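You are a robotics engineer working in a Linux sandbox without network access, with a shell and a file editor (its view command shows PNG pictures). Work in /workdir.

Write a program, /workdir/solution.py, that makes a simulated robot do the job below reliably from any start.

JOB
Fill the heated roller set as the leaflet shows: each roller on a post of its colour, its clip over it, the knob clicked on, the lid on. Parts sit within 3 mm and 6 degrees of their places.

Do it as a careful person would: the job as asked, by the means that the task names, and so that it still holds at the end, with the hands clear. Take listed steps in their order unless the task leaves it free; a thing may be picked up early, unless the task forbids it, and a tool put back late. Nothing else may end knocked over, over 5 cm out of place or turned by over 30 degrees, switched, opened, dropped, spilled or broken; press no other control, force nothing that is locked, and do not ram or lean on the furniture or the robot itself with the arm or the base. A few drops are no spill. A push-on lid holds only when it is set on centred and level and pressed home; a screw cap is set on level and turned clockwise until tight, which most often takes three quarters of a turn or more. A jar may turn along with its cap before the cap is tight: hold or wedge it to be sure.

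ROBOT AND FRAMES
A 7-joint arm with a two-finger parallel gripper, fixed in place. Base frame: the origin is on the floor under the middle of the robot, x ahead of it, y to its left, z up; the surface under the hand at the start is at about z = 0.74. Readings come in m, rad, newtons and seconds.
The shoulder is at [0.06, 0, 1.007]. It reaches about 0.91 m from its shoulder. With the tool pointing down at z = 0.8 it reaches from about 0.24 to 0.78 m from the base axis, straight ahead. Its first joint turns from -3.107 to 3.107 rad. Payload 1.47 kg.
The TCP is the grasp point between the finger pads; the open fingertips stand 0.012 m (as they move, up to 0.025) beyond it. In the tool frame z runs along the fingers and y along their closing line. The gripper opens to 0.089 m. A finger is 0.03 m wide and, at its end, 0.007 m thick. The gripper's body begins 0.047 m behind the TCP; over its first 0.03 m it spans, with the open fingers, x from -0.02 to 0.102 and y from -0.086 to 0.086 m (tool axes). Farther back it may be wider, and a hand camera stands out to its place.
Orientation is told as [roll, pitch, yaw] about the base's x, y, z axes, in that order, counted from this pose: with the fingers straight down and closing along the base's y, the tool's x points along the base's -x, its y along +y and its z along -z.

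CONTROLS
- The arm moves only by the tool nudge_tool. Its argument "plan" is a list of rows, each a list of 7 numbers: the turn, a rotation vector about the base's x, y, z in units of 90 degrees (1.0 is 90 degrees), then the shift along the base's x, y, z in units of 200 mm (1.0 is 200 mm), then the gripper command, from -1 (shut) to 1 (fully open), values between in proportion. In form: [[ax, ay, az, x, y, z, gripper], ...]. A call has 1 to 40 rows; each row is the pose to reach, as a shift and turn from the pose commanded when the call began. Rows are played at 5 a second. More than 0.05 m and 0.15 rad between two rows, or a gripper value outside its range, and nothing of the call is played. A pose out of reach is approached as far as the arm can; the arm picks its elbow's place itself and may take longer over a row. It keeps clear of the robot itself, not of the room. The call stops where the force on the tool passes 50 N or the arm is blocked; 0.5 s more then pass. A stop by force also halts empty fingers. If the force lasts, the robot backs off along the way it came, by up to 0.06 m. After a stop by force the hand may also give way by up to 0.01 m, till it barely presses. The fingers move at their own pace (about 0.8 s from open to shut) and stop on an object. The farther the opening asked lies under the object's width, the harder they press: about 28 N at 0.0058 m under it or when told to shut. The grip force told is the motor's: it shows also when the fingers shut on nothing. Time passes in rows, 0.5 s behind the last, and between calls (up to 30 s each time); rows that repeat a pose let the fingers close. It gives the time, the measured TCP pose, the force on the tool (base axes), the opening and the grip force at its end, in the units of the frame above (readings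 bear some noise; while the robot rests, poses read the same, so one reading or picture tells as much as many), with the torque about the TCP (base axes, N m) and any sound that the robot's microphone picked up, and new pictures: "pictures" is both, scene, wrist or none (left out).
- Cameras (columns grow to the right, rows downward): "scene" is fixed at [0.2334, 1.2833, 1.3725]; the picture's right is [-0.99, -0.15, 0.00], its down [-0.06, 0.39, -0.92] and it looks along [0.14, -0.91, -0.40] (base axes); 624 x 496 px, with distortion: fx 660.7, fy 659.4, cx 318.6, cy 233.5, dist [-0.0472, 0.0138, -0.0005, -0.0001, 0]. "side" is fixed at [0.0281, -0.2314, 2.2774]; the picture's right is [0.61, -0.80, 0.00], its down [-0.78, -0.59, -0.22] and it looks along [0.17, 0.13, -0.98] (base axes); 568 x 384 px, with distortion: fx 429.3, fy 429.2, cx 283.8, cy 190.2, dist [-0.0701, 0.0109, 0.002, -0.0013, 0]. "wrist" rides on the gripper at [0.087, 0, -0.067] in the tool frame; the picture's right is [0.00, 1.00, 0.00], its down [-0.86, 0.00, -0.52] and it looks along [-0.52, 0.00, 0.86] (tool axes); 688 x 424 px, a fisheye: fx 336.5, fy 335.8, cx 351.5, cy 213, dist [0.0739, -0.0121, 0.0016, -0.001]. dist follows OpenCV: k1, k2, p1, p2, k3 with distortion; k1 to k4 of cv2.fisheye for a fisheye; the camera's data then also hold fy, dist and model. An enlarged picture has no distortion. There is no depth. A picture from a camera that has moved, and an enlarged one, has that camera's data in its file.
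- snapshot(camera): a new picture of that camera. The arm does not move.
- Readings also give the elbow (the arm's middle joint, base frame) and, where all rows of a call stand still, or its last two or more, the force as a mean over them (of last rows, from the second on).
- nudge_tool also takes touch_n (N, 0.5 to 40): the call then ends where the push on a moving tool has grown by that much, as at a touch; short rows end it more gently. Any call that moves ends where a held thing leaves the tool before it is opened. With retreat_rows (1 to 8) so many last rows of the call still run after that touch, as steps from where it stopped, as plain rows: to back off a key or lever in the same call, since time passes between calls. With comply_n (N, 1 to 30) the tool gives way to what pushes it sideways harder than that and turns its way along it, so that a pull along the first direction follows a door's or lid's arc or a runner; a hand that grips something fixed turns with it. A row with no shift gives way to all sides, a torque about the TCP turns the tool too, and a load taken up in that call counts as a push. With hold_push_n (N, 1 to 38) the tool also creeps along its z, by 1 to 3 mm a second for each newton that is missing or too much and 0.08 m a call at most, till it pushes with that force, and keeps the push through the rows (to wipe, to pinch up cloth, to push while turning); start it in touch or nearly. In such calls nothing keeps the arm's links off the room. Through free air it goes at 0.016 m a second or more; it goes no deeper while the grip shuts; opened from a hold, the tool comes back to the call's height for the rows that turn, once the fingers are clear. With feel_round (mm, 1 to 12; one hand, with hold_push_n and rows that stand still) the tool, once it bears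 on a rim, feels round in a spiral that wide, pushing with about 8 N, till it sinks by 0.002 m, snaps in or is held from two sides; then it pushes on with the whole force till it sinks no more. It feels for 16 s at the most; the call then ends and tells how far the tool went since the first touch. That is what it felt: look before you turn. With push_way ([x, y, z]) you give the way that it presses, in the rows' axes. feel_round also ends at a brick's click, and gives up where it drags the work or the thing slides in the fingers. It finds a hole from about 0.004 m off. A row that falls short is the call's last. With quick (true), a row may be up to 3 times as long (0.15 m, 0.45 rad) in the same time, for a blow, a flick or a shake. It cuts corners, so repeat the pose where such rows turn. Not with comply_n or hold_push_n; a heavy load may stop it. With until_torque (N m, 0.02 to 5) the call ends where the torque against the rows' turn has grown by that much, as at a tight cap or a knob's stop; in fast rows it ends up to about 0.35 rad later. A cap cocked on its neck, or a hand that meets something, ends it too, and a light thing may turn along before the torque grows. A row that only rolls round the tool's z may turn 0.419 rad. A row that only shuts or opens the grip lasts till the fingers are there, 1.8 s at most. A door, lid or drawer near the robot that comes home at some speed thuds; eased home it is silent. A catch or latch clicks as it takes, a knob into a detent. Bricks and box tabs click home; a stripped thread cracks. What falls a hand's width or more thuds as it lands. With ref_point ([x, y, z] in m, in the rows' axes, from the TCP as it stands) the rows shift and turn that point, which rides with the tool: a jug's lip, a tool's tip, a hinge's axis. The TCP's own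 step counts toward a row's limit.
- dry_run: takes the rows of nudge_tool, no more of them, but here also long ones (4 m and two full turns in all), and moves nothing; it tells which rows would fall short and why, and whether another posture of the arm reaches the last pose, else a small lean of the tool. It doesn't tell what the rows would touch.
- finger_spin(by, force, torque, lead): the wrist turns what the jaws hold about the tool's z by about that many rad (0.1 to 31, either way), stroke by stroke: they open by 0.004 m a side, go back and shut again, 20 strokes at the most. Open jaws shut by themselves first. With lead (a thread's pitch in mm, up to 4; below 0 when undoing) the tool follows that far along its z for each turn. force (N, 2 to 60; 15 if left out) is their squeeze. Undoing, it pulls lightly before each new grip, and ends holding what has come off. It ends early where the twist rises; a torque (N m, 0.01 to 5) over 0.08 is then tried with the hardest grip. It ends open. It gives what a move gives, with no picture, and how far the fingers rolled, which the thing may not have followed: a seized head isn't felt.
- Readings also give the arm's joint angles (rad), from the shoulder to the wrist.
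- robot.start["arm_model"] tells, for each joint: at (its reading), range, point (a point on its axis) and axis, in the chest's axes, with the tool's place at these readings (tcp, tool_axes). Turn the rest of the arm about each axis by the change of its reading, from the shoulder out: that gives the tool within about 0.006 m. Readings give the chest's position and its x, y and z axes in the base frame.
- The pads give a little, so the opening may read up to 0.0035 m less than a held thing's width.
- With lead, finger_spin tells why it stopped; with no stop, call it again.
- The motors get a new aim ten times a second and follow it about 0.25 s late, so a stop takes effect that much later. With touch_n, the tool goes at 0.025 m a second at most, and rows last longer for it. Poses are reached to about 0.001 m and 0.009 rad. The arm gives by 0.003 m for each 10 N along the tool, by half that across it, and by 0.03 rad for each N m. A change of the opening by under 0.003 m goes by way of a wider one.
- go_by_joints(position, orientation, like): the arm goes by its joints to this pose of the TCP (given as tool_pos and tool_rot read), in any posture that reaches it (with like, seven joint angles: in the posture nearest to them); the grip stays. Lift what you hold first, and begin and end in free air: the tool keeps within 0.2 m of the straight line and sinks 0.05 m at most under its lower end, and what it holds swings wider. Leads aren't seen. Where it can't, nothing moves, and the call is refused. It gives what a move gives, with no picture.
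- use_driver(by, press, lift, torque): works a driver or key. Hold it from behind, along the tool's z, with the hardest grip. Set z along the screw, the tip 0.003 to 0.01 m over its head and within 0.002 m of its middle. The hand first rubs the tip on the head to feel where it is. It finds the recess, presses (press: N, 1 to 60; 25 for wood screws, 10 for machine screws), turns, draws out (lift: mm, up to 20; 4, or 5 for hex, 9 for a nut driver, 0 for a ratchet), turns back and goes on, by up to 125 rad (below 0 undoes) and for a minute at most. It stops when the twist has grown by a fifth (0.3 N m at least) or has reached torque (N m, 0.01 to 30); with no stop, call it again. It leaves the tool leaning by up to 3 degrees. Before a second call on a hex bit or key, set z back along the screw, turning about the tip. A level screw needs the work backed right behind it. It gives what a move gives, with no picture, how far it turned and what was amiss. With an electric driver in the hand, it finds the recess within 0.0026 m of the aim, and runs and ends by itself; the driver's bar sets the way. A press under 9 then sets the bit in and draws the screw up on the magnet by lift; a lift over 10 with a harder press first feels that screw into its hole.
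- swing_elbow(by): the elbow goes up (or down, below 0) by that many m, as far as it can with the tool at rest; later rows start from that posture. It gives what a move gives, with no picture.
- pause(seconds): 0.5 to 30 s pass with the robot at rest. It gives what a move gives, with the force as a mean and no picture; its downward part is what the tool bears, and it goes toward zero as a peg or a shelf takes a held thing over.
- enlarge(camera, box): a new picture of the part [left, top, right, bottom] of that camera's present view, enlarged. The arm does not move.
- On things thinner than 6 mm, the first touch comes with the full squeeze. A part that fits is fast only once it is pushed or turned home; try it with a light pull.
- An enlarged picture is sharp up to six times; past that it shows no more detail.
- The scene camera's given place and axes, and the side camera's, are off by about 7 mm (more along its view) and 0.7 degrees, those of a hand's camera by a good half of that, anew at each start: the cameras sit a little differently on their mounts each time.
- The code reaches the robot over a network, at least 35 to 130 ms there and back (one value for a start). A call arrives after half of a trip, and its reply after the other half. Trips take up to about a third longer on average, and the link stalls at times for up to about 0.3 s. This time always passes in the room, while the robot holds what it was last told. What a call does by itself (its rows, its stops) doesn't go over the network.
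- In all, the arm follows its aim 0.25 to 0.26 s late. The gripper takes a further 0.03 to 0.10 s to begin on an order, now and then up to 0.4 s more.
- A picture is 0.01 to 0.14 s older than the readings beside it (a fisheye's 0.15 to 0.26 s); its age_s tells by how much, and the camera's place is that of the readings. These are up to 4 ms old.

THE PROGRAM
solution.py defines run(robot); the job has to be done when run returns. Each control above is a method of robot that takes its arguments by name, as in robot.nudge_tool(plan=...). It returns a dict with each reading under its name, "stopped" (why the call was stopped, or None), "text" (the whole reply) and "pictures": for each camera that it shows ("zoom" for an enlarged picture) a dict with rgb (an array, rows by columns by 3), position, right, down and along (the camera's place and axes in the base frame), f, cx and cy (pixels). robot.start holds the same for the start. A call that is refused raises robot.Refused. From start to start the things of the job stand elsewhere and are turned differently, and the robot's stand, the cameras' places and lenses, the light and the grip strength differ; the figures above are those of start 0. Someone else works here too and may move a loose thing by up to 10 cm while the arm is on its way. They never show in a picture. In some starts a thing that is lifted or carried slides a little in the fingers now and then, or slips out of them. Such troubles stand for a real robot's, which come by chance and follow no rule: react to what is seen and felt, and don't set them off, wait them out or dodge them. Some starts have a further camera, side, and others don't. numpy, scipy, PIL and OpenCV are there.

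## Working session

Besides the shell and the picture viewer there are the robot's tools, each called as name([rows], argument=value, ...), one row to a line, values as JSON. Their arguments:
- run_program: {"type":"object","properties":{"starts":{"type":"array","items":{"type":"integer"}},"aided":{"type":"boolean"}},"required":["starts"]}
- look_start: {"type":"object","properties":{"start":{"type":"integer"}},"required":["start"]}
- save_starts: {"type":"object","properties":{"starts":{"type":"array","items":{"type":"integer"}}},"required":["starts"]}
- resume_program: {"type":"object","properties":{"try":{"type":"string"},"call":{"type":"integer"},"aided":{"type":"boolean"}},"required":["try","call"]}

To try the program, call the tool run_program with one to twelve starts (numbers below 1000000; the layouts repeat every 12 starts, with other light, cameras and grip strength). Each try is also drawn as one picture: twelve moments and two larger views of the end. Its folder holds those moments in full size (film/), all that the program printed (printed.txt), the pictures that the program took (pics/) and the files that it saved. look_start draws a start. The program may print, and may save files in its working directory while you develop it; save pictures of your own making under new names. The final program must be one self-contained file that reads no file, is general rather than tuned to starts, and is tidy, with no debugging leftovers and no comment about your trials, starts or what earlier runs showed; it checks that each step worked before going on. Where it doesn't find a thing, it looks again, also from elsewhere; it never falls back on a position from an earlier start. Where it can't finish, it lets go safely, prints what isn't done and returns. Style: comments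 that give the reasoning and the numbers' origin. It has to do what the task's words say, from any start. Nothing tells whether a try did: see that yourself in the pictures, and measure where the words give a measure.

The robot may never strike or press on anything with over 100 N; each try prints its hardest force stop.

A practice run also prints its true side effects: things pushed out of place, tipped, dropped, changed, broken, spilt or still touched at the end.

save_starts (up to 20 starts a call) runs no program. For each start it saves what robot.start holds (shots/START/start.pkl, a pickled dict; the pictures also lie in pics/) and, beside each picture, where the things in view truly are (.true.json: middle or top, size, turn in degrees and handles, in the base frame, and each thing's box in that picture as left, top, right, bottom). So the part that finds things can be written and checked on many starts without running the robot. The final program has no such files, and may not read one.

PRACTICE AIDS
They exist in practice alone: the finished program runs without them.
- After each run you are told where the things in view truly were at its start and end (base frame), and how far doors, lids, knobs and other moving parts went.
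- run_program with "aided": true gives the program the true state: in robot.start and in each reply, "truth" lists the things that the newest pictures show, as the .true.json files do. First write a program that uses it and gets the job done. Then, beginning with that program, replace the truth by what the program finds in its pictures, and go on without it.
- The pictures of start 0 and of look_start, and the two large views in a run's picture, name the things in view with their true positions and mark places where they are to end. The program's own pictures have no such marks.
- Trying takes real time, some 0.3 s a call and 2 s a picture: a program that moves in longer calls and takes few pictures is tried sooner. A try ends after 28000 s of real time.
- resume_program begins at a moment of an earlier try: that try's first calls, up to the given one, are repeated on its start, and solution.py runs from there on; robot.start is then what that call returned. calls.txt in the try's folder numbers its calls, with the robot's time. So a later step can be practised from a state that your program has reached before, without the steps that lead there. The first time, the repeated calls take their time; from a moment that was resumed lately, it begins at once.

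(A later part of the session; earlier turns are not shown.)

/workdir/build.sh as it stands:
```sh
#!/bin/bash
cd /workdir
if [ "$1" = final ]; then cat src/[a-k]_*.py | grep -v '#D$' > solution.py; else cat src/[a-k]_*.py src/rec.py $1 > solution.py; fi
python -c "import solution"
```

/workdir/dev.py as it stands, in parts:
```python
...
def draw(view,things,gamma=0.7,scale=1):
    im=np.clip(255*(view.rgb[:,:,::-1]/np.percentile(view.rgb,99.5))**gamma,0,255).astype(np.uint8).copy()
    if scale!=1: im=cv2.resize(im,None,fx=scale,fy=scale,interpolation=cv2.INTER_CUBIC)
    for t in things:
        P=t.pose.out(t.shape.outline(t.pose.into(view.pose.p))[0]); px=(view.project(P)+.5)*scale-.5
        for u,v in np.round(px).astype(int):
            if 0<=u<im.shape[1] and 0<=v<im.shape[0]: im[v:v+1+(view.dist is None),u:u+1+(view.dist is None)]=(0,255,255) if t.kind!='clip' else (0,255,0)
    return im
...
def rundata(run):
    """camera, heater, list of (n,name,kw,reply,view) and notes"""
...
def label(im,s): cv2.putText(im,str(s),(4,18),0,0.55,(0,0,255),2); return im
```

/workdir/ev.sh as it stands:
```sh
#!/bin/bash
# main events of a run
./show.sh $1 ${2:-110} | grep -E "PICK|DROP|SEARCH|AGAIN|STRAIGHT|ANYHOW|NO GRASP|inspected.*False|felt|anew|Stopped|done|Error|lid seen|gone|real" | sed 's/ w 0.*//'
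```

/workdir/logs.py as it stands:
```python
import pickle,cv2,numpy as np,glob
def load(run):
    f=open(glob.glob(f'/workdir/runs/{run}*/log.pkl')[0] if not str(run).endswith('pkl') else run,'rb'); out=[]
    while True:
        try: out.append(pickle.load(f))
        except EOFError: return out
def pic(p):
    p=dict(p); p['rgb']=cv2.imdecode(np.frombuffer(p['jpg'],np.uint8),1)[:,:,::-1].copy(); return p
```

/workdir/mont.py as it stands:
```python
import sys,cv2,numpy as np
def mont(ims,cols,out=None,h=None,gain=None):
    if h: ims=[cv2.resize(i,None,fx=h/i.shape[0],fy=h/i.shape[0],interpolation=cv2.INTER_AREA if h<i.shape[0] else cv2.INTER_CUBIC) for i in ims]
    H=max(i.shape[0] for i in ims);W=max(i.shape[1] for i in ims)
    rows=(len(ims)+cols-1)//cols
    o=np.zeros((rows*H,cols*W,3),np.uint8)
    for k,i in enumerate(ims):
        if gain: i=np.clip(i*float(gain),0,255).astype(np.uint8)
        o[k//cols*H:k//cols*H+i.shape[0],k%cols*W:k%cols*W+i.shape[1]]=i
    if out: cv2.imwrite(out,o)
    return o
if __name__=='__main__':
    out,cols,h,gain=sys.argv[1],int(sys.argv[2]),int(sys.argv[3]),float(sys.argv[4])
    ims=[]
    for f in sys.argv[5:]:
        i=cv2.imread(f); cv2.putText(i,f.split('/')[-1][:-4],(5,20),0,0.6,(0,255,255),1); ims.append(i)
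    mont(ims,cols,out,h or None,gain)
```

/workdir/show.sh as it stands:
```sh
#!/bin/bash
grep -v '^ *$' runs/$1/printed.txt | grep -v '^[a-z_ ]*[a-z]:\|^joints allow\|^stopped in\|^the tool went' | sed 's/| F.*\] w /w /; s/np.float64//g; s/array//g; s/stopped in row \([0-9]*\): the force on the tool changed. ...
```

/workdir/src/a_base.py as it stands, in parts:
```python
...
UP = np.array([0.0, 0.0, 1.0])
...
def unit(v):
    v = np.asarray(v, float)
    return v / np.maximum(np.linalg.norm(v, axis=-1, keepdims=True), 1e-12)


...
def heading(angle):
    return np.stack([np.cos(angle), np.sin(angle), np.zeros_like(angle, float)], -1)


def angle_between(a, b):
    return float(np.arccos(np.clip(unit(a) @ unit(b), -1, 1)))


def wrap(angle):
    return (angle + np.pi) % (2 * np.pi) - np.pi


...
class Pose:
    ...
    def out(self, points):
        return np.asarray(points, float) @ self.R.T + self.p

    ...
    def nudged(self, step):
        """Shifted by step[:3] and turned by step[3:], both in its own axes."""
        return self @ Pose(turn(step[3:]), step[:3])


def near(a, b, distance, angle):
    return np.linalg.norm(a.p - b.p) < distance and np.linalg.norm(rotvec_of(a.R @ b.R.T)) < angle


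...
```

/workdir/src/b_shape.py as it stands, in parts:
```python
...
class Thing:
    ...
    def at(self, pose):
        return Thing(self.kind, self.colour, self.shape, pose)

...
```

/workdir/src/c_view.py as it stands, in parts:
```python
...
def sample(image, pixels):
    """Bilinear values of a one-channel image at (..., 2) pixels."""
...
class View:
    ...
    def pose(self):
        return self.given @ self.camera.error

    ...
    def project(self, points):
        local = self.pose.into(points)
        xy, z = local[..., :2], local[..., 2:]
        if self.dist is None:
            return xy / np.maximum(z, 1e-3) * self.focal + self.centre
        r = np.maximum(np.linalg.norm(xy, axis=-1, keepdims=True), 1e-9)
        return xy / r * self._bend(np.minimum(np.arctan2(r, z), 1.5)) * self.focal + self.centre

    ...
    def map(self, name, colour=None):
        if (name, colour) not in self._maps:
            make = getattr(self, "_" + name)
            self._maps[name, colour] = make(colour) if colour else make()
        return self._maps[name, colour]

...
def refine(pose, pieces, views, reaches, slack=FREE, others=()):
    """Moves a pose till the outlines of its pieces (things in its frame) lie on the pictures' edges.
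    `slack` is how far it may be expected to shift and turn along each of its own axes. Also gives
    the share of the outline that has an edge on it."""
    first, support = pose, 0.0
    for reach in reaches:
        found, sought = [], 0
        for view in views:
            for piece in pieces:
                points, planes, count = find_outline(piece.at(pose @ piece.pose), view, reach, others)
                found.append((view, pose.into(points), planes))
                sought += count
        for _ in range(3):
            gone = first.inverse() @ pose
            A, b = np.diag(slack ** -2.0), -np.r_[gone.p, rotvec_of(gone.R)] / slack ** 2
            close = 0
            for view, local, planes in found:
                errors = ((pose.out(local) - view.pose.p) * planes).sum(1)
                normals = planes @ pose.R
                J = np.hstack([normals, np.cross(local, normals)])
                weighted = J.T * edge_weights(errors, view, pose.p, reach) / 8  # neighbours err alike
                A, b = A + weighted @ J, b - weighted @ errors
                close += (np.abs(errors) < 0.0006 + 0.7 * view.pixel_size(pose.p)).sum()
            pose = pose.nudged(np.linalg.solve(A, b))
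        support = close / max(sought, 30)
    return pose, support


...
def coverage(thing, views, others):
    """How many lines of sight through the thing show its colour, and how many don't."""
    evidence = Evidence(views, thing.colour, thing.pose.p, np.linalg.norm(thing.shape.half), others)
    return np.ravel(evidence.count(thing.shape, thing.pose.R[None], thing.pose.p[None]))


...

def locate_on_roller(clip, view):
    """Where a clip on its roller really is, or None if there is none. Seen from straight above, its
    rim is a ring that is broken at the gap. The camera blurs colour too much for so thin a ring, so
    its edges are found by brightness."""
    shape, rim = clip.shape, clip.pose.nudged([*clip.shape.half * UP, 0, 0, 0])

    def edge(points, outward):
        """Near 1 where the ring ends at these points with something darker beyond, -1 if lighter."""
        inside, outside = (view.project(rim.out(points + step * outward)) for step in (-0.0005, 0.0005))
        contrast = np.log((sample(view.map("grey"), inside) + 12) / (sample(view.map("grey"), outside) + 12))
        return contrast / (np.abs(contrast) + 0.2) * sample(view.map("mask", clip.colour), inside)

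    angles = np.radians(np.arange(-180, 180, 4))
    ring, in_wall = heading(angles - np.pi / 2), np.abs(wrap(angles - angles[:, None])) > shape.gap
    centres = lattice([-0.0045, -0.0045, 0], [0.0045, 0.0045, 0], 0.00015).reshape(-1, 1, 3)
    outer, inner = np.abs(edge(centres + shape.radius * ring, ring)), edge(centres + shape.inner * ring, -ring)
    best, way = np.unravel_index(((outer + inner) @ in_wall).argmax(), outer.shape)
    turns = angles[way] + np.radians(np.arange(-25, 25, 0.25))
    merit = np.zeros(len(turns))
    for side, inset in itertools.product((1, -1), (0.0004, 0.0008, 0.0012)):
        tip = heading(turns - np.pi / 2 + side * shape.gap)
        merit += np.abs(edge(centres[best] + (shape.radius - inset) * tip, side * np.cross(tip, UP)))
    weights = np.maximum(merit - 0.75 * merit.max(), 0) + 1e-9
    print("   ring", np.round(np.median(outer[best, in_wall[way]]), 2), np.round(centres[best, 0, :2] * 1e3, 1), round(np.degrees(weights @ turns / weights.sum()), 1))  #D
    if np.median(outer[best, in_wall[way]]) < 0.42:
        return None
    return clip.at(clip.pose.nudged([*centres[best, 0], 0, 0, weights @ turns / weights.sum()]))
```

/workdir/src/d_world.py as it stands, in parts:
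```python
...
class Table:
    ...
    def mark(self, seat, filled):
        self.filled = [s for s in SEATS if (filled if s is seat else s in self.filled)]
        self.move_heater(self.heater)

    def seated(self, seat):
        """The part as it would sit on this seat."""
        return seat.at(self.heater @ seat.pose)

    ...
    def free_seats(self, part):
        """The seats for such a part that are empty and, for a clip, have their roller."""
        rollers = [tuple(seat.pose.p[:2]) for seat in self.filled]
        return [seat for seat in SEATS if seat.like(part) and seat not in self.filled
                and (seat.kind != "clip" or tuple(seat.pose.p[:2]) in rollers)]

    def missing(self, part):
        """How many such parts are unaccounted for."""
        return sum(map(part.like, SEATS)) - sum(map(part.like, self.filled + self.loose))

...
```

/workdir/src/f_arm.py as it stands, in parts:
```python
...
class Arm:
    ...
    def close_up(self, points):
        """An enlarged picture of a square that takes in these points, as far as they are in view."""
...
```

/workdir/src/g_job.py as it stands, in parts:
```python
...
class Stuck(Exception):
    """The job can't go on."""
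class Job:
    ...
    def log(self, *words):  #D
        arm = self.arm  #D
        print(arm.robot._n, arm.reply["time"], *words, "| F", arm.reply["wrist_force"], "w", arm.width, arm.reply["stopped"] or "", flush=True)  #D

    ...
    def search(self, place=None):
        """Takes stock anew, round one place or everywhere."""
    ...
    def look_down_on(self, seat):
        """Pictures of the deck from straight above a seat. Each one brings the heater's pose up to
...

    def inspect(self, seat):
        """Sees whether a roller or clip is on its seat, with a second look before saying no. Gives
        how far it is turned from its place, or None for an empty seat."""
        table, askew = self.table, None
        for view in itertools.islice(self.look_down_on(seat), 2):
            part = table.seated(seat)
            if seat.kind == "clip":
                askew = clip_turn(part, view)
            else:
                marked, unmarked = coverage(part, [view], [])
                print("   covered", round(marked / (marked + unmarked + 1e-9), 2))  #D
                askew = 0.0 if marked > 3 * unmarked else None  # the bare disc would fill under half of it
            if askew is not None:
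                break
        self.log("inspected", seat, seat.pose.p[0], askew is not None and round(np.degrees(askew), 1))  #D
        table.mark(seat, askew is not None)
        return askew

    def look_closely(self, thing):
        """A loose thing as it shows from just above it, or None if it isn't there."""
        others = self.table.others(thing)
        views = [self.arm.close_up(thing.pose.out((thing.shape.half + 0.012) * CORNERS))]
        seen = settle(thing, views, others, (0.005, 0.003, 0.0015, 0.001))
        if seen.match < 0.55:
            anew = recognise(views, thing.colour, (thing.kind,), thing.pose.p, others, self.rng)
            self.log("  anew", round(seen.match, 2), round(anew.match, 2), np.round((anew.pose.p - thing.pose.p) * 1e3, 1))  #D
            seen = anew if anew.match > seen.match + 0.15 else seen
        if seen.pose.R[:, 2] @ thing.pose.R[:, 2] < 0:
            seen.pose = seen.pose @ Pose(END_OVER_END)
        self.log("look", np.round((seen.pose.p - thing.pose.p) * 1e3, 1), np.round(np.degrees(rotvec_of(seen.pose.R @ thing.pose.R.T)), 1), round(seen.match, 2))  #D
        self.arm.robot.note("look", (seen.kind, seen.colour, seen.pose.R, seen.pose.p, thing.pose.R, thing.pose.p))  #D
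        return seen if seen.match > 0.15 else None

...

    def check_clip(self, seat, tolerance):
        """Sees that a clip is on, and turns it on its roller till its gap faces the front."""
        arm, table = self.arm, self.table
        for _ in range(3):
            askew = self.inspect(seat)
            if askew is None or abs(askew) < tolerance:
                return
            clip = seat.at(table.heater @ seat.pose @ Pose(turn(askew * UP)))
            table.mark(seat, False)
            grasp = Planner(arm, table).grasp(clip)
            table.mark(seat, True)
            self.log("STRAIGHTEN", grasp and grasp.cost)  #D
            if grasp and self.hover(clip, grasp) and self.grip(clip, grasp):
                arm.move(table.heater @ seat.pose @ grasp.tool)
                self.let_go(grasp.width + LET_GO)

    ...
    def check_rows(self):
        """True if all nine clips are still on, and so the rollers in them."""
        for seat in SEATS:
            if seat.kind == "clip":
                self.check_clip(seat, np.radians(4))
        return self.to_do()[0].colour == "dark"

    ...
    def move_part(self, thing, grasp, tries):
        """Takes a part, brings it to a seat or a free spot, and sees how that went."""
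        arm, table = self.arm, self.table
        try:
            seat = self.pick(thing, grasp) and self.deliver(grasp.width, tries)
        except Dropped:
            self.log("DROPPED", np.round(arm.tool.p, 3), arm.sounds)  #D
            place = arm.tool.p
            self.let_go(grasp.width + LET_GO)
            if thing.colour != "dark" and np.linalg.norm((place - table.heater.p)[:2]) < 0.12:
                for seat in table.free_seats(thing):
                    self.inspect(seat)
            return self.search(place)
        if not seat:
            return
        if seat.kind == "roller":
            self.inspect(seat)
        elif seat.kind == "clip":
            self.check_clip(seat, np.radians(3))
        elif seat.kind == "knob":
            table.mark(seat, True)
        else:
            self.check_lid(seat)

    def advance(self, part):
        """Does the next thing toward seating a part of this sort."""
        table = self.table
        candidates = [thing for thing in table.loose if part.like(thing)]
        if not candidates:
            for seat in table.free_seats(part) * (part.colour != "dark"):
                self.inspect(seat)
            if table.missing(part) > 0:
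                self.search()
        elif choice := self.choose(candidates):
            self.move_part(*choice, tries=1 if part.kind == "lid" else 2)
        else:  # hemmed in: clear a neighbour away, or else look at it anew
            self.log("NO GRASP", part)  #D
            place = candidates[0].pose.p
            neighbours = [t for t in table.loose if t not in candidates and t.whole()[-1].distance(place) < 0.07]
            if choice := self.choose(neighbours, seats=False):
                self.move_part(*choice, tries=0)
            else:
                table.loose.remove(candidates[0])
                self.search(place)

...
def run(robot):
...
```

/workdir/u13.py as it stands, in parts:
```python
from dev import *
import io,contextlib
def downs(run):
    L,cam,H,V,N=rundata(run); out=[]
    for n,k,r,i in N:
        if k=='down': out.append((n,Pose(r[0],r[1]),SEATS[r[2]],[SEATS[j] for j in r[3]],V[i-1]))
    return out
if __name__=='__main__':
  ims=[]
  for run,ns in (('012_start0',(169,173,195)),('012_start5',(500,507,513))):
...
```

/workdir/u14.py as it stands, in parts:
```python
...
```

```bash
cd /workdir && export OMP_NUM_THREADS=1 OPENBLAS_NUM_THREADS=1; python - <<'E'
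p='src/c_view.py'; s=open(p).read()
a=s.index("def locate_on_roller")
s=s[:a]+'''def locate_on_roller(clip, view):
    """Where a clip on its roller really is, or None if there is none. Seen from straight above, the
    outline of the two is round about the roller's bore in the gap, and steps out at the clip's tips."""
    rim, step = clip.pose.nudged([*clip.shape.half * UP, 0, 0, 0]), 0.0001
    angles = np.radians(np.arange(-180, 180, 0.5))
    rays, radii = heading(angles - np.pi / 2), np.arange(0.003, clip.shape.radius + 0.005, step)

    def borders(centre):
        """Along each ray from a centre, where the colour begins and where it ends."""
        points = rim.out(centre + radii[:, None] * rays[:, None])
        coloured = sample(view.map("mask", clip.colour), view.project(points)) > 0.5
        coloured = ndimage.median_filter(coloured, 9, mode="nearest")
        return radii[coloured.argmax(1)], radii[::-1][coloured[:, ::-1].argmax(1)]

    bore = circle_centre(borders(np.zeros(3))[0][:, None] * rays)
    reach = borders(bore)[1]
    wall = reach > np.percentile(reach, 12) + 0.0006
    if wall.mean() < 0.55 or abs(np.median(reach[wall]) - clip.shape.radius) > 0.0018:
        return None
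    apart = np.abs(wrap(angles - angles[:, None]))
    first, last = (np.where(wall, -1, 1) @ (np.abs(wrap(angles[:, None] - angles - side * 0.6)) < 0.6)
                   + np.where(wall, 1, -1) @ (np.abs(wrap(angles[:, None] - angles + side * 0.6)) < 0.6) for side in (1, -1))
    tips = bore + (np.percentile(reach, 12) + 0.0006) * rays[[first.argmax(), last.argmax()]]
    back = wall & (apart[first.argmax()] > 0.15) & (apart[last.argmax()] > 0.15)
    centre = circle_centre(bore + reach[back, None] * rays[back])
    front = unit(tips - centre).sum(0)
    print("   ring", round(wall.mean(), 2), np.round(bore[:2] * 1e3, 1), np.round(centre[:2] * 1e3, 1), round(np.degrees(np.arctan2(front[0], -front[1])), 1), round(np.degrees(angle_between(*tips - centre))))  #D
    return clip.at(clip.pose.nudged([*centre, 0, 0, np.arctan2(front[0], -front[1])]))
'''
s=s.replace("def locate_on_roller",'''def circle_centre(points):
    """The centre of the circle in the x-y plane that most of these points lie on."""
    weights = np.ones(len(points))
    for _ in range(8):
        terms = np.column_stack([2 * points[:, :2], np.ones(len(points))]) * weights[:, None]
        centre = np.linalg.lstsq(terms, (points ** 2).sum(1) * weights, rcond=None)[0] * [1, 1, 0]
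        radii = np.linalg.norm(points - centre, axis=1)
        weights = 1 / (1 + ((radii - np.median(radii)) / 0.0003) ** 2)
    return centre


def locate_on_roller''')
open(p,'w').write(s)
E
python u14.py 012_start0 012_start5 | grep -v False
```

```text
169 purple c 0.0 True ring 0.68 [0.4 0.2] [0.7 2.1] -3.2 105
173 purple c 0.0 True ring 0.7 [0.2 0.6] [1.1 2.1] -4.0 101
195 purple c -0.06 True ring 0.72 [-0.3  0. ] [-0.3  0.4] -0.7 98
216 purple c 0.06 True ring 0.74 [-0.5  0. ] [-0.2 -0.6] -0.6 98 [ 0.04 -1.17] -0.5 0
220 purple c 0.0 True ring 0.7 [0.2 0.5] [1.1 1.8] -3.4 103
224 purple c 0.0 True ring 0.69 [0.3 0.2] [0.6 2.2] -3.0 102
184 purple c -0.06 True ring 0.72 [-0.1  0.3] [-0.4  0.7] -1.6 97
205 purple c 0.0 True ring 0.74 [-0.7 -0.4] [-1.5 -1.3] 0.1 98
228 purple c 0.06 True ring 0.72 [-0.1 -0.2] [-0.3  0. ] 0.1 99 [ 0.93 -0.47] 0.5 0
314 teal cli 0.0 True ring 0.74 [0.3 0. ] [ 0. -1.] 0.4 99 [ 0.26 -1.67] -0.5 0
335 teal cli -0.06 True ring 0.73 [-0.4  0.3] [-1.5  0.3] 2.0 96 [-1.12 -0.44] 0.5 0
356 teal cli 0.06 True ring 0.73 [-0.4 -0.1] [-1.  -0.6] 1.2 98 [ 0.12 -1.58] 0.9 0
437 pink cli 0.0 True ring 0.75 [-0.8  0.4] [-1.4  0. ] 0.9 94 [-1.05 -0.78] -0.0 0
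458 pink cli 0.06 True ring 0.7 [0.5 0.6] [0.1 2.1] 0.6 97 [0.39 1.17] -0.1 0
480 pink cli -0.06 True ring 0.74 [0.3 0.5] [-0.5  0.4] -2.0 95 [-0.04 -0.55] -3.1 180
483 pink cli -0.06 True ring 0.74 [0.2 0.6] [-0.7  0.5] -2.2 95 [-0.2  -0.83] -3.1 180
486 purple c -0.06 True ring 0.73 [-0.  -0.3] [-1.  -0.4] -0.8 98
489 purple c 0.0 True ring 0.7 [-0.1 -0.5] [-1. -1.] 2.2 97
492 purple c 0.06 True ring 0.72 [-0.3 -0.4] [-0.9  0.1] 0.8 97 [-0.44 -1.68] -0.1 0
495 teal cli -0.06 True ring 0.66 [-0.2  0. ] [-1.4 -0.3] -0.9 90 [-1.09 -1.78] 1.9 0
498 teal cli 0.0 True ring 0.74 [-0.1 -0.2] [-0.8 -1.3] 0.3 96 [-0.16 -2.79] -0.1 0
501 teal cli 0.06 True ring 0.74 [-0.6 -0.1] [-1.2 -0.7] 1.2 96 [ 0.02 -1.7 ] 0.9 0
504 pink cli -0.06 True ring 0.74 [0.1 0.6] [-0.8  0.5] -2.4 96 [ 0.08 -0.73] -3.1 180
507 pink cli 0.0 True ring 0.74 [-0.6  0.5] [-1.4  0.2] -0.0 95 [-1.34 -0.92] -0.1 0
510 pink cli 0.06 True ring 0.71 [0.4 0.8] [-0.   2.1] 1.0 97 [0.39 1.27] -0.0 0
513 pink cli 0.06 True ring 0.72 [0.1 0.8] [-0.1  2.1] 0.6 91 [0.61 1.44] -0.1 0
516 pink cli 0.06 True ring 0.72 [0.1 0.7] [-0.  2.] 0.7 93 [0.47 1.39] -0.1 0
```

```bash
cd /workdir && export OMP_NUM_THREADS=1 OPENBLAS_NUM_THREADS=1; python - <<'E'
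p='src/c_view.py'; s=open(p).read()
a=s.index("    wall = reach > np.percentile"); b=s.index("    centre = circle_centre(bore +")
s=s[:a]+'''    beyond_roller = np.percentile(reach, 12) + 0.0006
    wall = reach > beyond_roller
    if wall.mean() < 0.5 or abs(np.median(reach[wall]) - clip.shape.radius) > 0.0018:
        return None
    rise = ndimage.correlate1d(1.0 * wall, np.sign(np.arange(-70, 71)), mode="wrap")
    tips = bore + beyond_roller * rays[[rise.argmax(), rise.argmin()]]
    back = ndimage.minimum_filter1d(wall, 35, mode="wrap")
'''+s[b:]
s=s.replace("ndimage.median_filter(coloured, 9, mode=\"nearest\")","cv2.medianBlur(coloured.astype(np.uint8), 9)")
open(p,'w').write(s)
p='src/g_job.py'; s=open(p).read()
a=s.index("    def inspect("); b=s.index("    def look_closely")
s=s[:a]+'''    def inspect(self, seat):
        """The roller or clip as it sits on its seat, or None if two looks show none."""
        table, seen = self.table, None
        for view in itertools.islice(self.look_down_on(seat), 2):
            part = table.seated(seat)
            if seat.kind == "clip":
                top = part.pose.out((part.shape.radius + 0.006) * part.shape.arc + part.shape.half * UP)
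                seen = locate_on_roller(part, self.arm.close_up(top))
            else:
                marked, unmarked = coverage(part, [view], [])
                seen = part if marked > 3 * unmarked else None  # the bare disc would fill under half of it
            if seen:
                break
        self.log("inspected", seat, seat.pose.p[0], bool(seen))  #D
        table.mark(seat, bool(seen))
        return seen

'''+s[b:]
a=s.index("    def check_clip("); b=s.index("            table.mark(seat, False)")
s=s[:a]+'''    def check_clip(self, seat, share):
        """Sees that a clip is on, and sets it right if it is off by more than this share of the
        3 mm and 6 degrees allowed."""
        arm, table = self.arm, self.table
        for _ in range(3):
            clip = self.inspect(seat)
            if not clip or near(clip.pose, table.seated(seat).pose, 0.003 * (share + 0.2), np.radians(6) * share):
                return
'''+s[b:]
s=s.replace("self.check_clip(seat, np.radians(4))","self.check_clip(seat, 0.65)").replace("self.check_clip(seat, np.radians(3))","self.check_clip(seat, 0.55)")
s=s.replace('''            if table.missing(part) > 0:
                self.search()
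''','''            for _ in range(3):
                if not table.free_seats(part) or any(map(part.like, table.loose)):
                    return
                self.search()
            if not any(map(part.like, table.loose)):
                raise Stuck(f"a {part} wasn't found")
''')
open(p,'w').write(s)
E
python u14.py 012_start5 | grep -v False | head -3; ./build.sh
```

```text
184 purple c -0.06 True ring 0.72 [-0.1  0.3] [-0.4  0.7] -1.6 97
205 purple c 0.0 True ring 0.74 [-0.7 -0.4] [-1.5 -1.2] 0.1 98
228 purple c 0.06 True ring 0.72 [-0.1 -0.2] [-0.3  0. ] 0.1 99 [ 0.93 -0.47] 0.5 0
```

run_program(starts=[0,1,2,3,6,10], aided=true)

```text
start 0: the program ran to its end; ended at 1026 s after 697 calls; force stops 0; side effects: none; picture: runs/013_start0/film.png
truly, at the start (base frame, m): roller heater middle [0.393, -0.057, 0.79], turned 65.0 degrees; small heated roller middle [0.314, 0.38, 0.779], turned -59.0 degrees; small roller clip middle [0.251, -0.304, 0.768], turned 120.0 degrees; small heated roller middle [0.413, 0.221, 0.779], turned -169.0 degrees; small roller clip middle [0.368, -0.4, 0.776], turned -19.0 degrees; small heated roller middle [0.306, 0.184, 0.779], turned 97.0 degrees; small roller clip middle [0.647, -0.186, 0.752], turned -30.0 degrees; medium heated roller middle [0.71, 0.309, 0.771], turned -179.0 degrees; medium roller clip middle [0.447, -0.399, 0.776], turned -48.0 degrees; medium heated roller middle [0.274, 0.079, 0.754], turned -35.0 degrees; medium roller clip middle [0.458, -0.594, 0.768], turned -84.0 degrees; medium heated roller middle [0.482, 0.237, 0.779], turned 17.0 degrees; medium roller clip middle [0.347, -0.53, 0.768], turned -176.0 degrees; large heated roller middle [0.613, 0.28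, 0.779], turned 70.0 degrees; large roller clip middle [0.458, 0.475, 0.768], turned -28.0 degrees; large heated roller middle [0.541, 0.451, 0.757], turned 179.0 degrees
truly, at the end (base frame, m): roller heater middle [0.392, -0.057, 0.79], turned 66.0 degrees; small heated roller middle [0.392, -0.124, 0.819], turned -163.0 degrees; small roller clip middle [0.39, -0.123, 0.816], turned 65.0 degrees; small heated roller middle [0.418, -0.069, 0.819], turned 22.0 degrees; small roller clip middle [0.416, -0.069, 0.816], turned 66.0 degrees; small heated roller middle [0.442, -0.014, 0.819], turned 67.0 degrees; small roller clip middle [0.44, -0.013, 0.816], turned -113.0 degrees; medium heated roller middle [0.401, 0.004, 0.819], turned -129.0 degrees; medium roller clip middle [0.374, -0.049, 0.816], turned 65.0 degrees; medium heated roller middle [0.351, -0.105, 0.819], turned 66.0 degrees; medium roller clip middle [0.399, 0.005, 0.816], turned 65.0 degrees; medium heated roller middle [0.376, -0.05, 0.819], turned 12.0 degrees; medium roller clip middle [0.349, -0.104, 0.816], turned 65.0 degrees; large heated roller middle [0.355, 0.026, 0.819], turned 58.0 degrees; large roller clip middle [0.302, -0.083, 0.816], turned 64.0 degrees; large heated roller middle [0.305, -0.084, 0.819], turned 24.0 degrees

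start 1: the program ran to its end; ended at 1543 s after 1063 calls; force stops 0; side effects: none; picture: runs/013_start1/film.png
truly, at the start (base frame, m): roller heater middle [0.432, 0.305, 0.79], turned -38.0 degrees; small heated roller middle [0.106, 0.636, 0.771], turned 128.0 degrees; small roller clip middle [0.615, 0.002, 0.776], turned 124.0 degrees; small heated roller middle [0.11, 0.454, 0.779], turned 24.0 degrees; small roller clip middle [0.549, 0.218, 0.752], turned 49.0 degrees; small heated roller middle [0.075, 0.39, 0.771], turned -108.0 degrees; small roller clip middle [0.457, -0.01, 0.768], turned 142.0 degrees; medium heated roller middle [0.229, 0.494, 0.779], turned 129.0 degrees; medium roller clip middle [0.808, -0.029, 0.755], turned -153.0 degrees; medium heated roller middle [-0.022, 0.559, 0.771], turned 84.0 degrees; medium roller clip middle [0.396, 0.078, 0.768], turned 142.0 degrees; medium heated roller middle [0.096, 0.694, 0.771], turned -66.0 degrees; medium roller clip middle [0.686, -0.139, 0.755], turned -83.0 degrees; large heated roller middle [0.345, 0.553, 0.779], turned 42.0 degrees; large roller clip middle [0.227, 0.26, 0.757], turned -132.0 degrees; large heated roller middle [0.244, 0.648, 0.779], turned 174.0 degrees
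truly, at the end (base frame, m): roller heater middle [0.432, 0.304, 0.79], turned -39.0 degrees; small heated roller middle [0.461, 0.245, 0.819], turned 112.0 degrees; small roller clip middle [0.369, 0.322, 0.816], turned -39.0 degrees; small heated roller middle [0.414, 0.283, 0.819], turned -29.0 degrees; small roller clip middle [0.462, 0.248, 0.816], turned -38.0 degrees; small heated roller middle [0.367, 0.32, 0.819], turned -175.0 degrees; small roller clip middle [0.416, 0.285, 0.816], turned -39.0 degrees; medium heated roller middle [0.443, 0.318, 0.819], turned 88.0 degrees; medium roller clip middle [0.398, 0.359, 0.816], turned 142.0 degrees; medium heated roller middle [0.49, 0.28, 0.819], turned 5.0 degrees; medium roller clip middle [0.445, 0.321, 0.816], turned -39.0 degrees; medium heated roller middle [0.396, 0.356, 0.819], turned -49.0 degrees; medium roller clip middle [0.493, 0.284, 0.816], turned 141.0 degrees; large heated roller middle [0.474, 0.358, 0.819], turned 41.0 degrees; large roller clip middle [0.43, 0.398, 0.816], turned 142.0 degrees; large heated roller middle [0.522, 0.32, 0.819], turned 153.0 degrees

start 2: the program ran to its end; ended at 1071 s after 652 calls; force stops 0; side effects: none; picture: runs/013_start2/film.png
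truly, at the start (base frame, m): roller heater middle [0.493, -0.049, 0.79], turned -91.0 degrees; small heated roller middle [0.282, 0.228, 0.771], turned -74.0 degrees; small roller clip middle [0.268, -0.335, 0.768], turned -25.0 degrees; small heated roller middle [0.265, 0.016, 0.771], turned 20.0 degrees; small roller clip middle [0.33, -0.444, 0.776], turned -152.0 degrees; small heated roller middle [0.488, 0.445, 0.771], turned -153.0 degrees; small roller clip middle [0.485, -0.56, 0.752], turned 173.0 degrees; medium heated roller middle [0.665, 0.303, 0.754], turned -86.0 degrees; medium roller clip middle [0.303, -0.095, 0.768], turned 56.0 degrees; medium heated roller middle [0.668, 0.235, 0.771], turned -40.0 degrees; medium roller clip middle [0.273, -0.428, 0.768], turned 89.0 degrees; medium heated roller middle [0.587, 0.08, 0.772], turned 141.0 degrees; medium roller clip middle [0.572, -0.233, 0.776], turned -113.0 degrees; large heated roller middle [0.721, 0.309, 0.771], turned 12.0 degrees; large roller clip middle [0.422, 0.084, 0.772], turned 154.0 degrees; large heated roller middle [0.305, 0.445, 0.771], turned -93.0 degrees
truly, at the end (base frame, m): roller heater middle [0.489, -0.048, 0.79], turned -94.0 degrees; small heated roller middle [0.46, -0.047, 0.819], turned -80.0 degrees; small roller clip middle [0.458, -0.106, 0.816], turned -93.0 degrees; small heated roller middle [0.457, -0.106, 0.819], turned 135.0 degrees; small roller clip middle [0.462, -0.047, 0.816], turned -93.0 degrees; small heated roller middle [0.464, 0.013, 0.819], turned 131.0 degrees; small roller clip middle [0.467, 0.013, 0.816], turned 87.0 degrees; medium heated roller middle [0.509, 0.011, 0.819], turned 11.0 degrees; medium roller clip middle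 [0.506, -0.109, 0.816], turned -93.0 degrees; medium heated roller middle [0.505, -0.049, 0.819], turned -79.0 degrees; medium roller clip middle [0.508, -0.049, 0.816], turned -93.0 degrees; medium heated roller middle [0.502, -0.109, 0.819], turned 131.0 degrees; medium roller clip middle [0.511, 0.01, 0.816], turned -93.0 degrees; large heated roller middle [0.552, -0.112, 0.819], turned -76.0 degrees; large roller clip middle [0.563, 0.008, 0.816], turned -93.0 degrees; large heated roller middle [0.556, -0.052, 0.819], turned -153.0 degrees

start 3: the program ran to its end; ended at 2399 s after 1593 calls; force stops 0; side effects: none; picture: runs/013_start3/film.png
truly, at the start (base frame, m): roller heater middle [0.523, 0.347, 0.79], turned 36.0 degrees; small heated roller middle [0.285, 0.644, 0.779], turned -136.0 degrees; small roller clip middle [0.368, 0.215, 0.768], turned -64.0 degrees; small heated roller middle [0.284, 0.259, 0.771], turned -40.0 degrees; small roller clip middle [0.729, -0.075, 0.776], turned -163.0 degrees; small heated roller middle [0.179, 0.757, 0.771], turned 121.0 degrees; small roller clip middle [0.787, -0.085, 0.752], turned -144.0 degrees; medium heated roller middle [0.187, 0.424, 0.779], turned 41.0 degrees; medium roller clip middle [0.622, 0.026, 0.776], turned 149.0 degrees; medium heated roller middle [0.369, 0.706, 0.754], turned -46.0 degrees; medium roller clip middle [0.309, 0.307, 0.768], turned 88.0 degrees; medium heated roller middle [0.033, 0.619, 0.771], turned 175.0 degrees; medium roller clip middle [0.492, 0.158, 0.768], turned 162.0 degrees; large heated roller middle [0.307, 0.414, 0.779], turned 47.0 degrees; large roller clip middle [0.414, 0.629, 0.768], turned -163.0 degrees; large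 heated roller middle [0.132, 0.532, 0.779], turned 175.0 degrees
truly, at the end (base frame, m): roller heater middle [0.519, 0.344, 0.79], turned 34.0 degrees; small heated roller middle [0.584, 0.355, 0.819], turned -156.0 degrees; small roller clip middle [0.534, 0.323, 0.816], turned 29.0 degrees; small heated roller middle [0.534, 0.321, 0.819], turned 2.0 degrees; small roller clip middle [0.216, 0.459, 0.776], turned 161.0 degrees; small heated roller middle [0.486, 0.287, 0.819], turned 132.0 degrees; small roller clip middle [0.787, -0.085, 0.752], turned -144.0 degrees; medium heated roller middle [0.51, 0.358, 0.819], turned -9.0 degrees; medium roller clip middle [0.459, 0.325, 0.816], turned 35.0 degrees; medium heated roller middle [0.559, 0.391, 0.819], turned -158.0 degrees; medium roller clip middle [0.509, 0.36, 0.816], turned 33.0 degrees; medium heated roller middle [0.46, 0.324, 0.819], turned 110.0 degrees; medium roller clip middle [0.558, 0.394, 0.816], turned 34.0 degrees; large heated roller middle [0.481, 0.4, 0.819], turned 29.0 degrees; large roller clip middle [0.529, 0.437, 0.816], turned 34.0 degrees; large heated roller middle [0.431, 0.366, 0.819], turned -99.0 degrees

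start 6: the program ran to its end; ended at 979 s after 628 calls; force stops 0; side effects: none; picture: runs/013_start6/film.png
truly, at the start (base frame, m): roller heater middle [0.528, 0.394, 0.79], turned -46.0 degrees; small heated roller middle [0.456, 0.505, 0.77], turned -98.0 degrees; small roller clip middle [0.827, 0.023, 0.776], turned 26.0 degrees; small heated roller middle [0.261, 0.397, 0.779], turned 30.0 degrees; small roller clip middle [0.465, 0.166, 0.768], turned 102.0 degrees; small heated roller middle [0.464, 0.774, 0.771], turned 103.0 degrees; small roller clip middle [0.653, 0.279, 0.768], turned -130.0 degrees; medium heated roller middle [0.44, 0.239, 0.771], turned -122.0 degrees; medium roller clip middle [0.656, -0.011, 0.776], turned 80.0 degrees; medium heated roller middle [0.346, 0.568, 0.779], turned -168.0 degrees; medium roller clip middle [0.598, 0.199, 0.755], turned -40.0 degrees; medium heated roller middle [0.223, 0.806, 0.771], turned -33.0 degrees; medium roller clip middle [0.71, -0.131, 0.755], turned 143.0 degrees; large heated roller middle [0.318, 0.275, 0.771], turned 18.0 degrees; large roller clip middle [0.154, 0.503, 0.776], turned -115.0 degrees; large heated roller middle [0.153, 0.705, 0.771], turned 132.0 degrees
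truly, at the end (base frame, m): roller heater middle [0.529, 0.393, 0.79], turned -45.0 degrees; small heated roller middle [0.467, 0.417, 0.819], turned -19.0 degrees; small roller clip middle [0.468, 0.419, 0.816], turned -45.0 degrees; small heated roller middle [0.509, 0.373, 0.819], turned -5.0 degrees; small roller clip middle [0.553, 0.334, 0.816], turned -45.0 degrees; small heated roller middle [0.551, 0.331, 0.819], turned 108.0 degrees; small roller clip middle [0.512, 0.375, 0.816], turned -46.0 degrees; medium heated roller middle [0.499, 0.448, 0.819], turned -113.0 degrees; medium roller clip middle [0.543, 0.408, 0.816], turned -45.0 degrees; medium heated roller middle [0.541, 0.406, 0.819], turned 176.0 degrees; medium roller clip middle [0.501, 0.451, 0.816], turned -46.0 degrees; medium heated roller middle [0.583, 0.363, 0.819], turned -70.0 degrees; medium roller clip middle [0.585, 0.365, 0.816], turned -44.0 degrees; large heated roller middle [0.536, 0.484, 0.819], turned 65.0 degrees; large roller clip middle [0.539, 0.487, 0.816], turned -46.0 degrees; large heated roller middle [0.577, 0.441, 0.819], turned 62.0 degrees

start 10: the program ran to its end; ended at 1116 s after 786 calls; force stops 0; side effects: none; picture: runs/013_start10/film.png
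truly, at the start (base frame, m): roller heater middle [0.487, -0.1, 0.79], turned -88.0 degrees; small heated roller middle [0.32, 0.307, 0.779], turned -120.0 degrees; small roller clip middle [0.398, -0.6, 0.768], turned -41.0 degrees; small heated roller middle [0.334, 0.403, 0.771], turned 74.0 degrees; small roller clip middle [0.406, -0.509, 0.776], turned 99.0 degrees; small heated roller middle [0.286, -0.004, 0.771], turned 70.0 degrees; small roller clip middle [0.437, -0.234, 0.752], turned -10.0 degrees; medium heated roller middle [0.436, 0.435, 0.771], turned 96.0 degrees; medium roller clip middle [0.493, -0.241, 0.768], turned -5.0 degrees; medium heated roller middle [0.419, 0.193, 0.779], turned 101.0 degrees; medium roller clip middle [0.339, -0.077, 0.768], turned 164.0 degrees; medium heated roller middle [0.262, 0.218, 0.771], turned -77.0 degrees; medium roller clip middle [0.418, -0.367, 0.776], turned 27.0 degrees; large heated roller middle [0.31, 0.088, 0.779], turned -41.0 degrees; large roller clip middle [0.578, 0.293, 0.776], turned 118.0 degrees; large heated roller middle [0.488, 0.221, 0.779], turned -174.0 degrees
truly, at the end (base frame, m): roller heater middle [0.486, -0.1, 0.79], turned -89.0 degrees; small heated roller middle [0.458, -0.101, 0.819], turned -167.0 degrees; small roller clip middle [0.461, -0.101, 0.816], turned -89.0 degrees; small heated roller middle [0.456, -0.041, 0.819], turned 47.0 degrees; small roller clip middle [0.459, -0.041, 0.816], turned -89.0 degrees; small heated roller middle [0.46, -0.16, 0.819], turned -26.0 degrees; small roller clip middle [0.463, -0.16, 0.816], turned 91.0 degrees; medium heated roller middle [0.505, -0.159, 0.819], turned -3.0 degrees; medium roller clip middle [0.507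, -0.099, 0.816], turned -88.0 degrees; medium heated roller middle [0.503, -0.099, 0.819], turned 34.0 degrees; medium roller clip middle [0.505, -0.038, 0.816], turned -89.0 degrees; medium heated roller middle [0.502, -0.039, 0.819], turned -96.0 degrees; medium roller clip middle [0.509, -0.159, 0.816], turned -88.0 degrees; large heated roller middle [0.555, -0.158, 0.819], turned -40.0 degrees; large roller clip middle [0.56, -0.158, 0.816], turned -88.0 degrees; large heated roller middle [0.554, -0.098, 0.819], turned 141.0 degrees
```

```bash
cd /workdir; for i in 0 1 2 6 10; do echo == $i; ./ev.sh 013_start$i | awk '{$2="";print}' | grep -v -E "PICK (purple|teal|pink).*cost [012]\.|anew" | cut -c1-88 | head -42; done
```

```text
== 0
148  STRAIGHTEN 2.420826214321523
263  PICK teal roller [0.273 0.079 0.754] tilt 90 hand 16 cost 3.6 0.046
438  STRAIGHTEN 0.9347995028032887
473  PICK pink clip [ 0.646 -0.186 0.756] tilt 90 hand 30 cost 4.46 0.038
479  PICK pink clip [ 0.646 -0.186 0.755] tilt 90 hand 30 cost 4.23 0.046
508  STRAIGHTEN 5.043122827586501
548  HEATER AGAIN 0.9305142760276794 [ 0.37579343 -0.0501784 0.78790086]
554  HEATER AGAIN 0.9329562783241272 [ 0.37548145 -0.05020997 0.78790087]
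554  inspected pink clip -0.06 False
568  HEATER AGAIN 0.9257790446281433 [ 0.37579221 -0.05014361 0.78790088]
574  HEATER AGAIN 0.9301841855049133 [ 0.37539224 -0.0502005 0.78790089]
574  inspected pink clip -0.06 False
574  SEARCH None
614  SEARCH None
656  SEARCH None
Stopped:  pink clip wasn't found
Not  pink clip (1), knob (1), lid (1)
real 
== 1
157  PICK purple clip [0.229 0.263 0.762] tilt 90 hand 45 cost 3.95 0.058
182  STRAIGHTEN 2.8085871834859235
278  PICK teal clip [ 0.686 -0.138 0.76 ] tilt 89 hand 44 cost 3.11 0.052
302  PICK teal clip [ 0.808 -0.029 0.759] tilt 89 hand 14 cost 7.96 0.052
317  PICK teal clip [0.264 0.472 0.766] tilt 90 hand 30 cost 3.23 0.052
404  HEATER AGAIN 0.9684978127479553 [0.44271773 0.31851545 0.78804032]
410  HEATER AGAIN 0.9697604775428772 [0.44319573 0.31843375 0.78804033]
410  inspected pink roller 0.06 False
416  HEATER AGAIN 0.9657126665115356 [0.44316424 0.31819344 0.78804035]
422  HEATER AGAIN 0.967432975769043 [0.44308587 0.31828276 0.78804036]
422  inspected pink roller 0.06 False
422  SEARCH None
527  PICK pink clip [0.549 0.219 0.757] tilt 89 hand 6 cost 7.4 0.046
536  DROPPED [0.158 0.472 0.923] thud
537  SEARCH [0.1581 0.4715 0.9226]
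550  PICK pink clip [0.17 0.46 0.764] tilt 90 hand 30 cost 3.05 0.046
611  PICK knob [ 0.568 -0.061 0.757] tilt 0 hand 0 cost 1.59 0.046
625  felt [-0.5 0.5 0.6] snap
665  PICK lid [0.697 0.125 0.839] tilt 0 hand 0 cost 0.45 0.031
673  DROPPED [0.697 0.123 0.998] snap
674  SEARCH [0.6967 0.1234 0.9976]
723  PICK lid [0.699 0.123 0.839] tilt 0 hand 0 cost 0.47 0.031
731  DROPPED [0.698 0.123 0.996] snap
732  SEARCH [0.6985 0.1231 0.9955]
782  PICK lid [0.689 0.109 0.839] tilt 0 hand 0 cost 0.46 0.031
795  felt [-0.2 -2.2 0.1]
805  lid seen [ 0.7 -0.8 1.2] [ 0.5 -0.2 -0.1] 0.13
813  inspected purple clip -0.06 False
821  inspected purple clip 0.0 False
831  HEATER AGAIN 0.19698040187358856 [0.44036553 0.31500631 0.78804041]
837  HEATER AGAIN 0.17969153821468353 [0.44102783 0.31419054 0.78804043]
837  inspected purple clip 0.06 False
843  HEATER AGAIN 0.17650853097438812 [0.44381714 0.31437262 0.78804045]
849  HEATER AGAIN 0.1962558776140213 [0.44089621 0.31424917 0.78804047]
849  inspected teal clip -0.06 False
857  inspected teal clip 0.0 False
861  STRAIGHTEN 1.6786740188189355
872  HEATER AGAIN 0.4663107991218567 [0.44334518 0.31777436 0.78804049]
876  STRAIGHTEN 1.7573127948972627
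887  HEATER AGAIN 0.28338825702667236 [0.4447872 0.31598761 0.7880405 ]
893  HEATER AGAIN 0.27755439281463623 [0.44508616 0.31501128 0.78804052]
893  inspected teal clip 0.06 False
== 2
160  PICK purple clip [0.423 0.087 0.776] tilt 43 hand 2 cost 3.42 0.058
211  ANYHOW
247  PICK teal roller [0.665 0.303 0.754] tilt 89 hand 29 cost 3.31 0.046
438  PICK pink clip [ 0.486 -0.56 0.756] tilt 90 hand 0 cost 8.78 0.046
454  PICK pink clip [0.476 0.236 0.763] tilt 90 hand 30 cost 3.96 0.046
511  PICK knob [ 0.404 -0.237 0.757] tilt 0 hand 0 cost 1.57 0.046
525  felt [ 2.3 -0.1 -6.1]
526  felt [ 0.8 1. -5.3]
534  felt [ 0.1 0.9 -5.9]
535  felt [-2.8 1.4 -6. ]
543  PICK knob [0.476 0.235 0.752] tilt 0 hand 0 cost 0.94 0.046
547  PICK knob [0.476 0.236 0.758] tilt 16 hand 16 cost 1.23 0.046
554  PICK knob [0.475 0.234 0.758] tilt 7 hand 7 cost 1.02 0.046
560  PICK knob [0.479 0.234 0.762] tilt 0 hand 0 cost 1.58 0.046
566  PICK knob [0.475 0.235 0.757] tilt 0 hand 0 cost 1.58 0.046
587  felt [ 2.2 -0. -6.3]
588  felt [ 2.2 0.1 -6.4] snap
628  PICK lid [ 0.532 -0.365 0.838] tilt 0 hand 0 cost 0.45 0.031
641  felt [0.3 1.5 0.2]
651  lid seen [-1.8 0.1 1.5] [-0.1 0.2 -1.2] 0.15
All 
real 
== 6
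58  SEARCH [0.31868442 0.27669439 0.77019678]
106  felt [-0.1 -0.7 0.5]
127  felt [-0.6 -2.3 0.4]
176  PICK purple clip [0.299 0.654 0.778] tilt 0 hand 15 cost 3.32 0.058
211  STRAIGHTEN 2.5360933756839836
306  STRAIGHTEN 0.9836592711027797
320  PICK teal clip [ 0.712 -0.131 0.758] tilt 89 hand 31 cost 3.51 0.052
344  PICK teal clip [0.599 0.2 0.759] tilt 89 hand 16 cost 4.65 0.052
409  PICK pink roller [0.464 0.775 0.773] tilt 0 hand 75 cost 3.86 0.04
477  PICK pink clip [0.828 0.021 0.777] tilt 0 hand 30 cost 4.6 0.046
550  PICK knob [0.644 0.085 0.757] tilt 0 hand 0 cost 1.58 0.046
564  felt [0.3 0.1 0.7] snap
604  PICK lid [0.791 0.161 0.839] tilt 0 hand 30 cost 1.96 0.031
617  felt [ 0.3 -0.2 0.2]
627  lid seen [-0.5 0. 1.2] [-0.2 -0.6 0.3] 0.63
All 
real 
== 10
162  PICK purple clip [0.477 0.042 0.761] tilt 89 hand 29 cost 6.11 0.05
202  STRAIGHTEN 3.6207911588747703
373  DROPPED [ 0.457 -0.04 0.947] thud
382  inspected pink roller -0.06 False
388  inspected pink roller 0.06 False
388  SEARCH [ 0.4571 -0.0401 0.9473]
485  PICK pink clip [ 0.436 -0.233 0.756] tilt 89 hand 29 cost 5.8 0.046
560  NO GRASP knob
560  SEARCH [ 0.28934429 -0.38883635 0.75483652]
573  PICK knob [ 0.289 -0.389 0.754] tilt 27 hand 27 cost 1.22 0.046
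587  felt [-1.3 0.4 -6.6]
588  felt [-1.7 -0. -6.4] snap
606  HEATER AGAIN 0.8922624588012695 [ 0.50323023 -0.09920439 0.78743863]
612  HEATER AGAIN 0.8864576816558838 [ 0.50243373 -0.09949533 0.78743866]
612  inspected purple clip 0.06 False
626  HEATER AGAIN 0.8955802917480469 [ 0.50302633 -0.09907244 0.78743868]
632  HEATER AGAIN 0.8879636526107788 [ 0.50266219 -0.09937343 0.78743871]
632  inspected teal clip 0.06 False
646  HEATER AGAIN 0.8913242816925049 [ 0.50287683 -0.09899021 0.78743873]
652  HEATER AGAIN 0.8887327313423157 [ 0.50281448 -0.09930115 0.78743876]
652  inspected pink clip 0.06 False
658  HEATER AGAIN 0.8876102566719055 [ 0.50284639 -0.09955156 0.78743878]
664  HEATER AGAIN 0.8879517316818237 [ 0.50278134 -0.09942947 0.78743881]
664  inspected purple clip 0.06 False
664  SEARCH None
705  SEARCH None
745  SEARCH None
Stopped:  purple clip wasn't found
Not  purple clip (1), teal clip (1), pink clip (1), lid (1)
real 
```

```bash
cd /workdir && export OMP_NUM_THREADS=1 OPENBLAS_NUM_THREADS=1; cat > ln.sh <<'E'
#!/bin/bash
# lines of a run between two call numbers
./show.sh $1 ${4:-130} | awk -v a=$2 -v b=$3 '/^[0-9]+ /{n=$1} n>=a && n<=b'
E
chmod +x ln.sh; ./ln.sh 013_start0 530 548; ./ln.sh 013_start2 511 543 170; ./ln.sh 013_start1 665 674
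cat > u17.py <<'E'
from dev import *
# pictures by call number: run:n,n[:colour]
ims=[]; S=int(sys.argv[1])
for a in sys.argv[2:]:
    run,ns,*col=a.split(':'); L,cam,H,V,N=rundata(run)
    for n0 in map(int,ns.split(',')):
        v=min(V,key=lambda v:abs(v.n-n0)); im=draw(v,[])
        if col: cv2.drawContours(im,cv2.findContours(v.map('mask',col[0]),cv2.RETR_LIST,1)[0],-1,(0,255,255),1)
        if v.dist is not None: im=im[:,132:556]
        ims.append(label(cv2.resize(im,(S,S),interpolation=cv2.INTER_AREA),run[9:]+':'+str(v.n)))
k=min(1600//S,len(ims))
while len(ims)%k: ims.append(ims[0]*0)
cv2.imwrite('v/a.png',np.vstack([np.hstack(ims[i:i+k]) for i in range(0,len(ims),k)]))
E
python u17.py 390 013_start0:543:slate 013_start10:602:slate 013_start1:802,805:dark
```

```text
530 836.8 inspected purple clip 0.06 True w 0.0889 
   heater [-0.56 -0.2 ] -0.7 0.75
   ring 0.73 [0.1 0.2] [-0.7  0.2] -0.9 99
534 840.5 inspected teal clip -0.06 True w 0.0889 
   heater [0.27 0.2 ] 0.4 0.68
   ring 0.73 [-0.1  0.3] [-0.4  0.3] -0.6 99
538 844.0 inspected teal clip 0.0 True w 0.0889 
   heater [ 0.17 -0.33] -0.2 0.75
   ring 0.73 [-0.2  0.3] [-1.3 -0.3] 0.1 99
542 846.8 inspected teal clip 0.06 True w 0.0889 
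   heater [-0.52  0.2 ] 0.2 0.37
548 853.2 HEATER AGAIN 0.9305142760276794 [ 0.37579343 -0.0501784   0.78790086] w 0.0889 
   heater [-0.02  0.05] 0.4 0.8
   heater [-0.13  0.03] 0.4 0.31
511 819.4 inspected pink clip 0.06 True w 0.0887 
511 819.4 PICK knob [ 0.404 -0.237  0.757] tilt 0 hand 0 cost 1.57 0.046 w 0.0887 
516 829.8 look [-0.1  0.2 -0.2] [ 0. -0. -0.] 0.65 w 0.046 
517 831.6 down [ 0.1 -0.3  1.5] w 0.046 
518 832.8 shut [-0.  -0.2  1.4] 0.03 w 0.0302 
519 834.4 landing ((0.22), (0.055), ([ 0.411, -0.103,  0.789])) w 0.0302 
   heater [-0.33  0.44] 0.1 0.77
523 837.3 in hand [0.5 0.1 0. ] [-0.   0.1 -0. ] 0.68 w 0.0302 
524 842.6 lowered [ 1.1 -1.3  7. ]  w 0.0302 TOUCH
525 846.8 felt [ 2.3 -0.1 -6.1]  w 0.0302 stopped in row 6: it sank and bears again, or is held from two sides; the commanded pose is now the measured one
526 857.0 felt [ 0.8  1.  -5.3]  w 0.0302 stopped in row 6: it sank and bears again, or is held from two sides; the commanded pose is now the measured one
528 860.8 landing ((0.2), (0.055), ([ 0.411, -0.103,  0.789])) w 0.0302 
   heater [-0.51 -0.52] -9.2 0.75
532 863.0 in hand [-0.  0. -0.] [-0. -0.  0.] 0.0 w 0.0302 
533 868.6 lowered [ 0.9 -0.8  2.3]  w 0.0302 TOUCH
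534 875.0 felt [ 0.1  0.9 -5.9]  w 0.0302 stopped in row 6: it sank and bears again, or is held from two sides; the commanded pose is now the measured one
535 884.6 felt [-2.8  1.4 -6. ]  w 0.0302 stopped in row 6: it sank and bears again, or is held from two sides; the commanded pose is now the measured one
537 888.5 landing ((3.03), None, ([0.477, 0.236, 0.757])) w 0.0302 
540 892.3 in hand [-0. -0. -0.] [ 0. -0. -0.] 0.0 w 0.0302 
541 899.4 lowered [-0.9 -0.4 -4.6]  w 0.0302 
543 902.5 PICK knob [0.476 0.235 0.752] tilt 0 hand 0 cost 0.94 0.046 w 0.0459 
665 1052.2 inspected pink clip 0.06 True w 0.0885 
665 1052.2 PICK lid [0.697 0.125 0.839] tilt 0 hand 0 cost 0.45 0.031 w 0.0885 
670 1059.2 look [ 0.1 -0.5  0.8] [0.1 0.  0. ] 0.82 w 0.0313 
671 1061.4 down [ 0.  -0.8  0.6] w 0.0313 
672 1062.9 shut [-0.1 -0.8  0.3] 0.015 w 0.016 
673 1064.9 DROPPED [0.697 0.123 0.998] snap w 0.0002 stopped in row 5: the held thing left the tool; the commanded pose is now the
674 1066.1 SEARCH [0.6967 0.1234 0.9976] w 0.02 
   saw lid [0.6988 0.1227 0.8386] 0 0.63 1
   heater [-0.57  0.53] -0.2 0.82
   ring 0.73 [0.8 0.4] [0.7 0.3] -0.2 98
```

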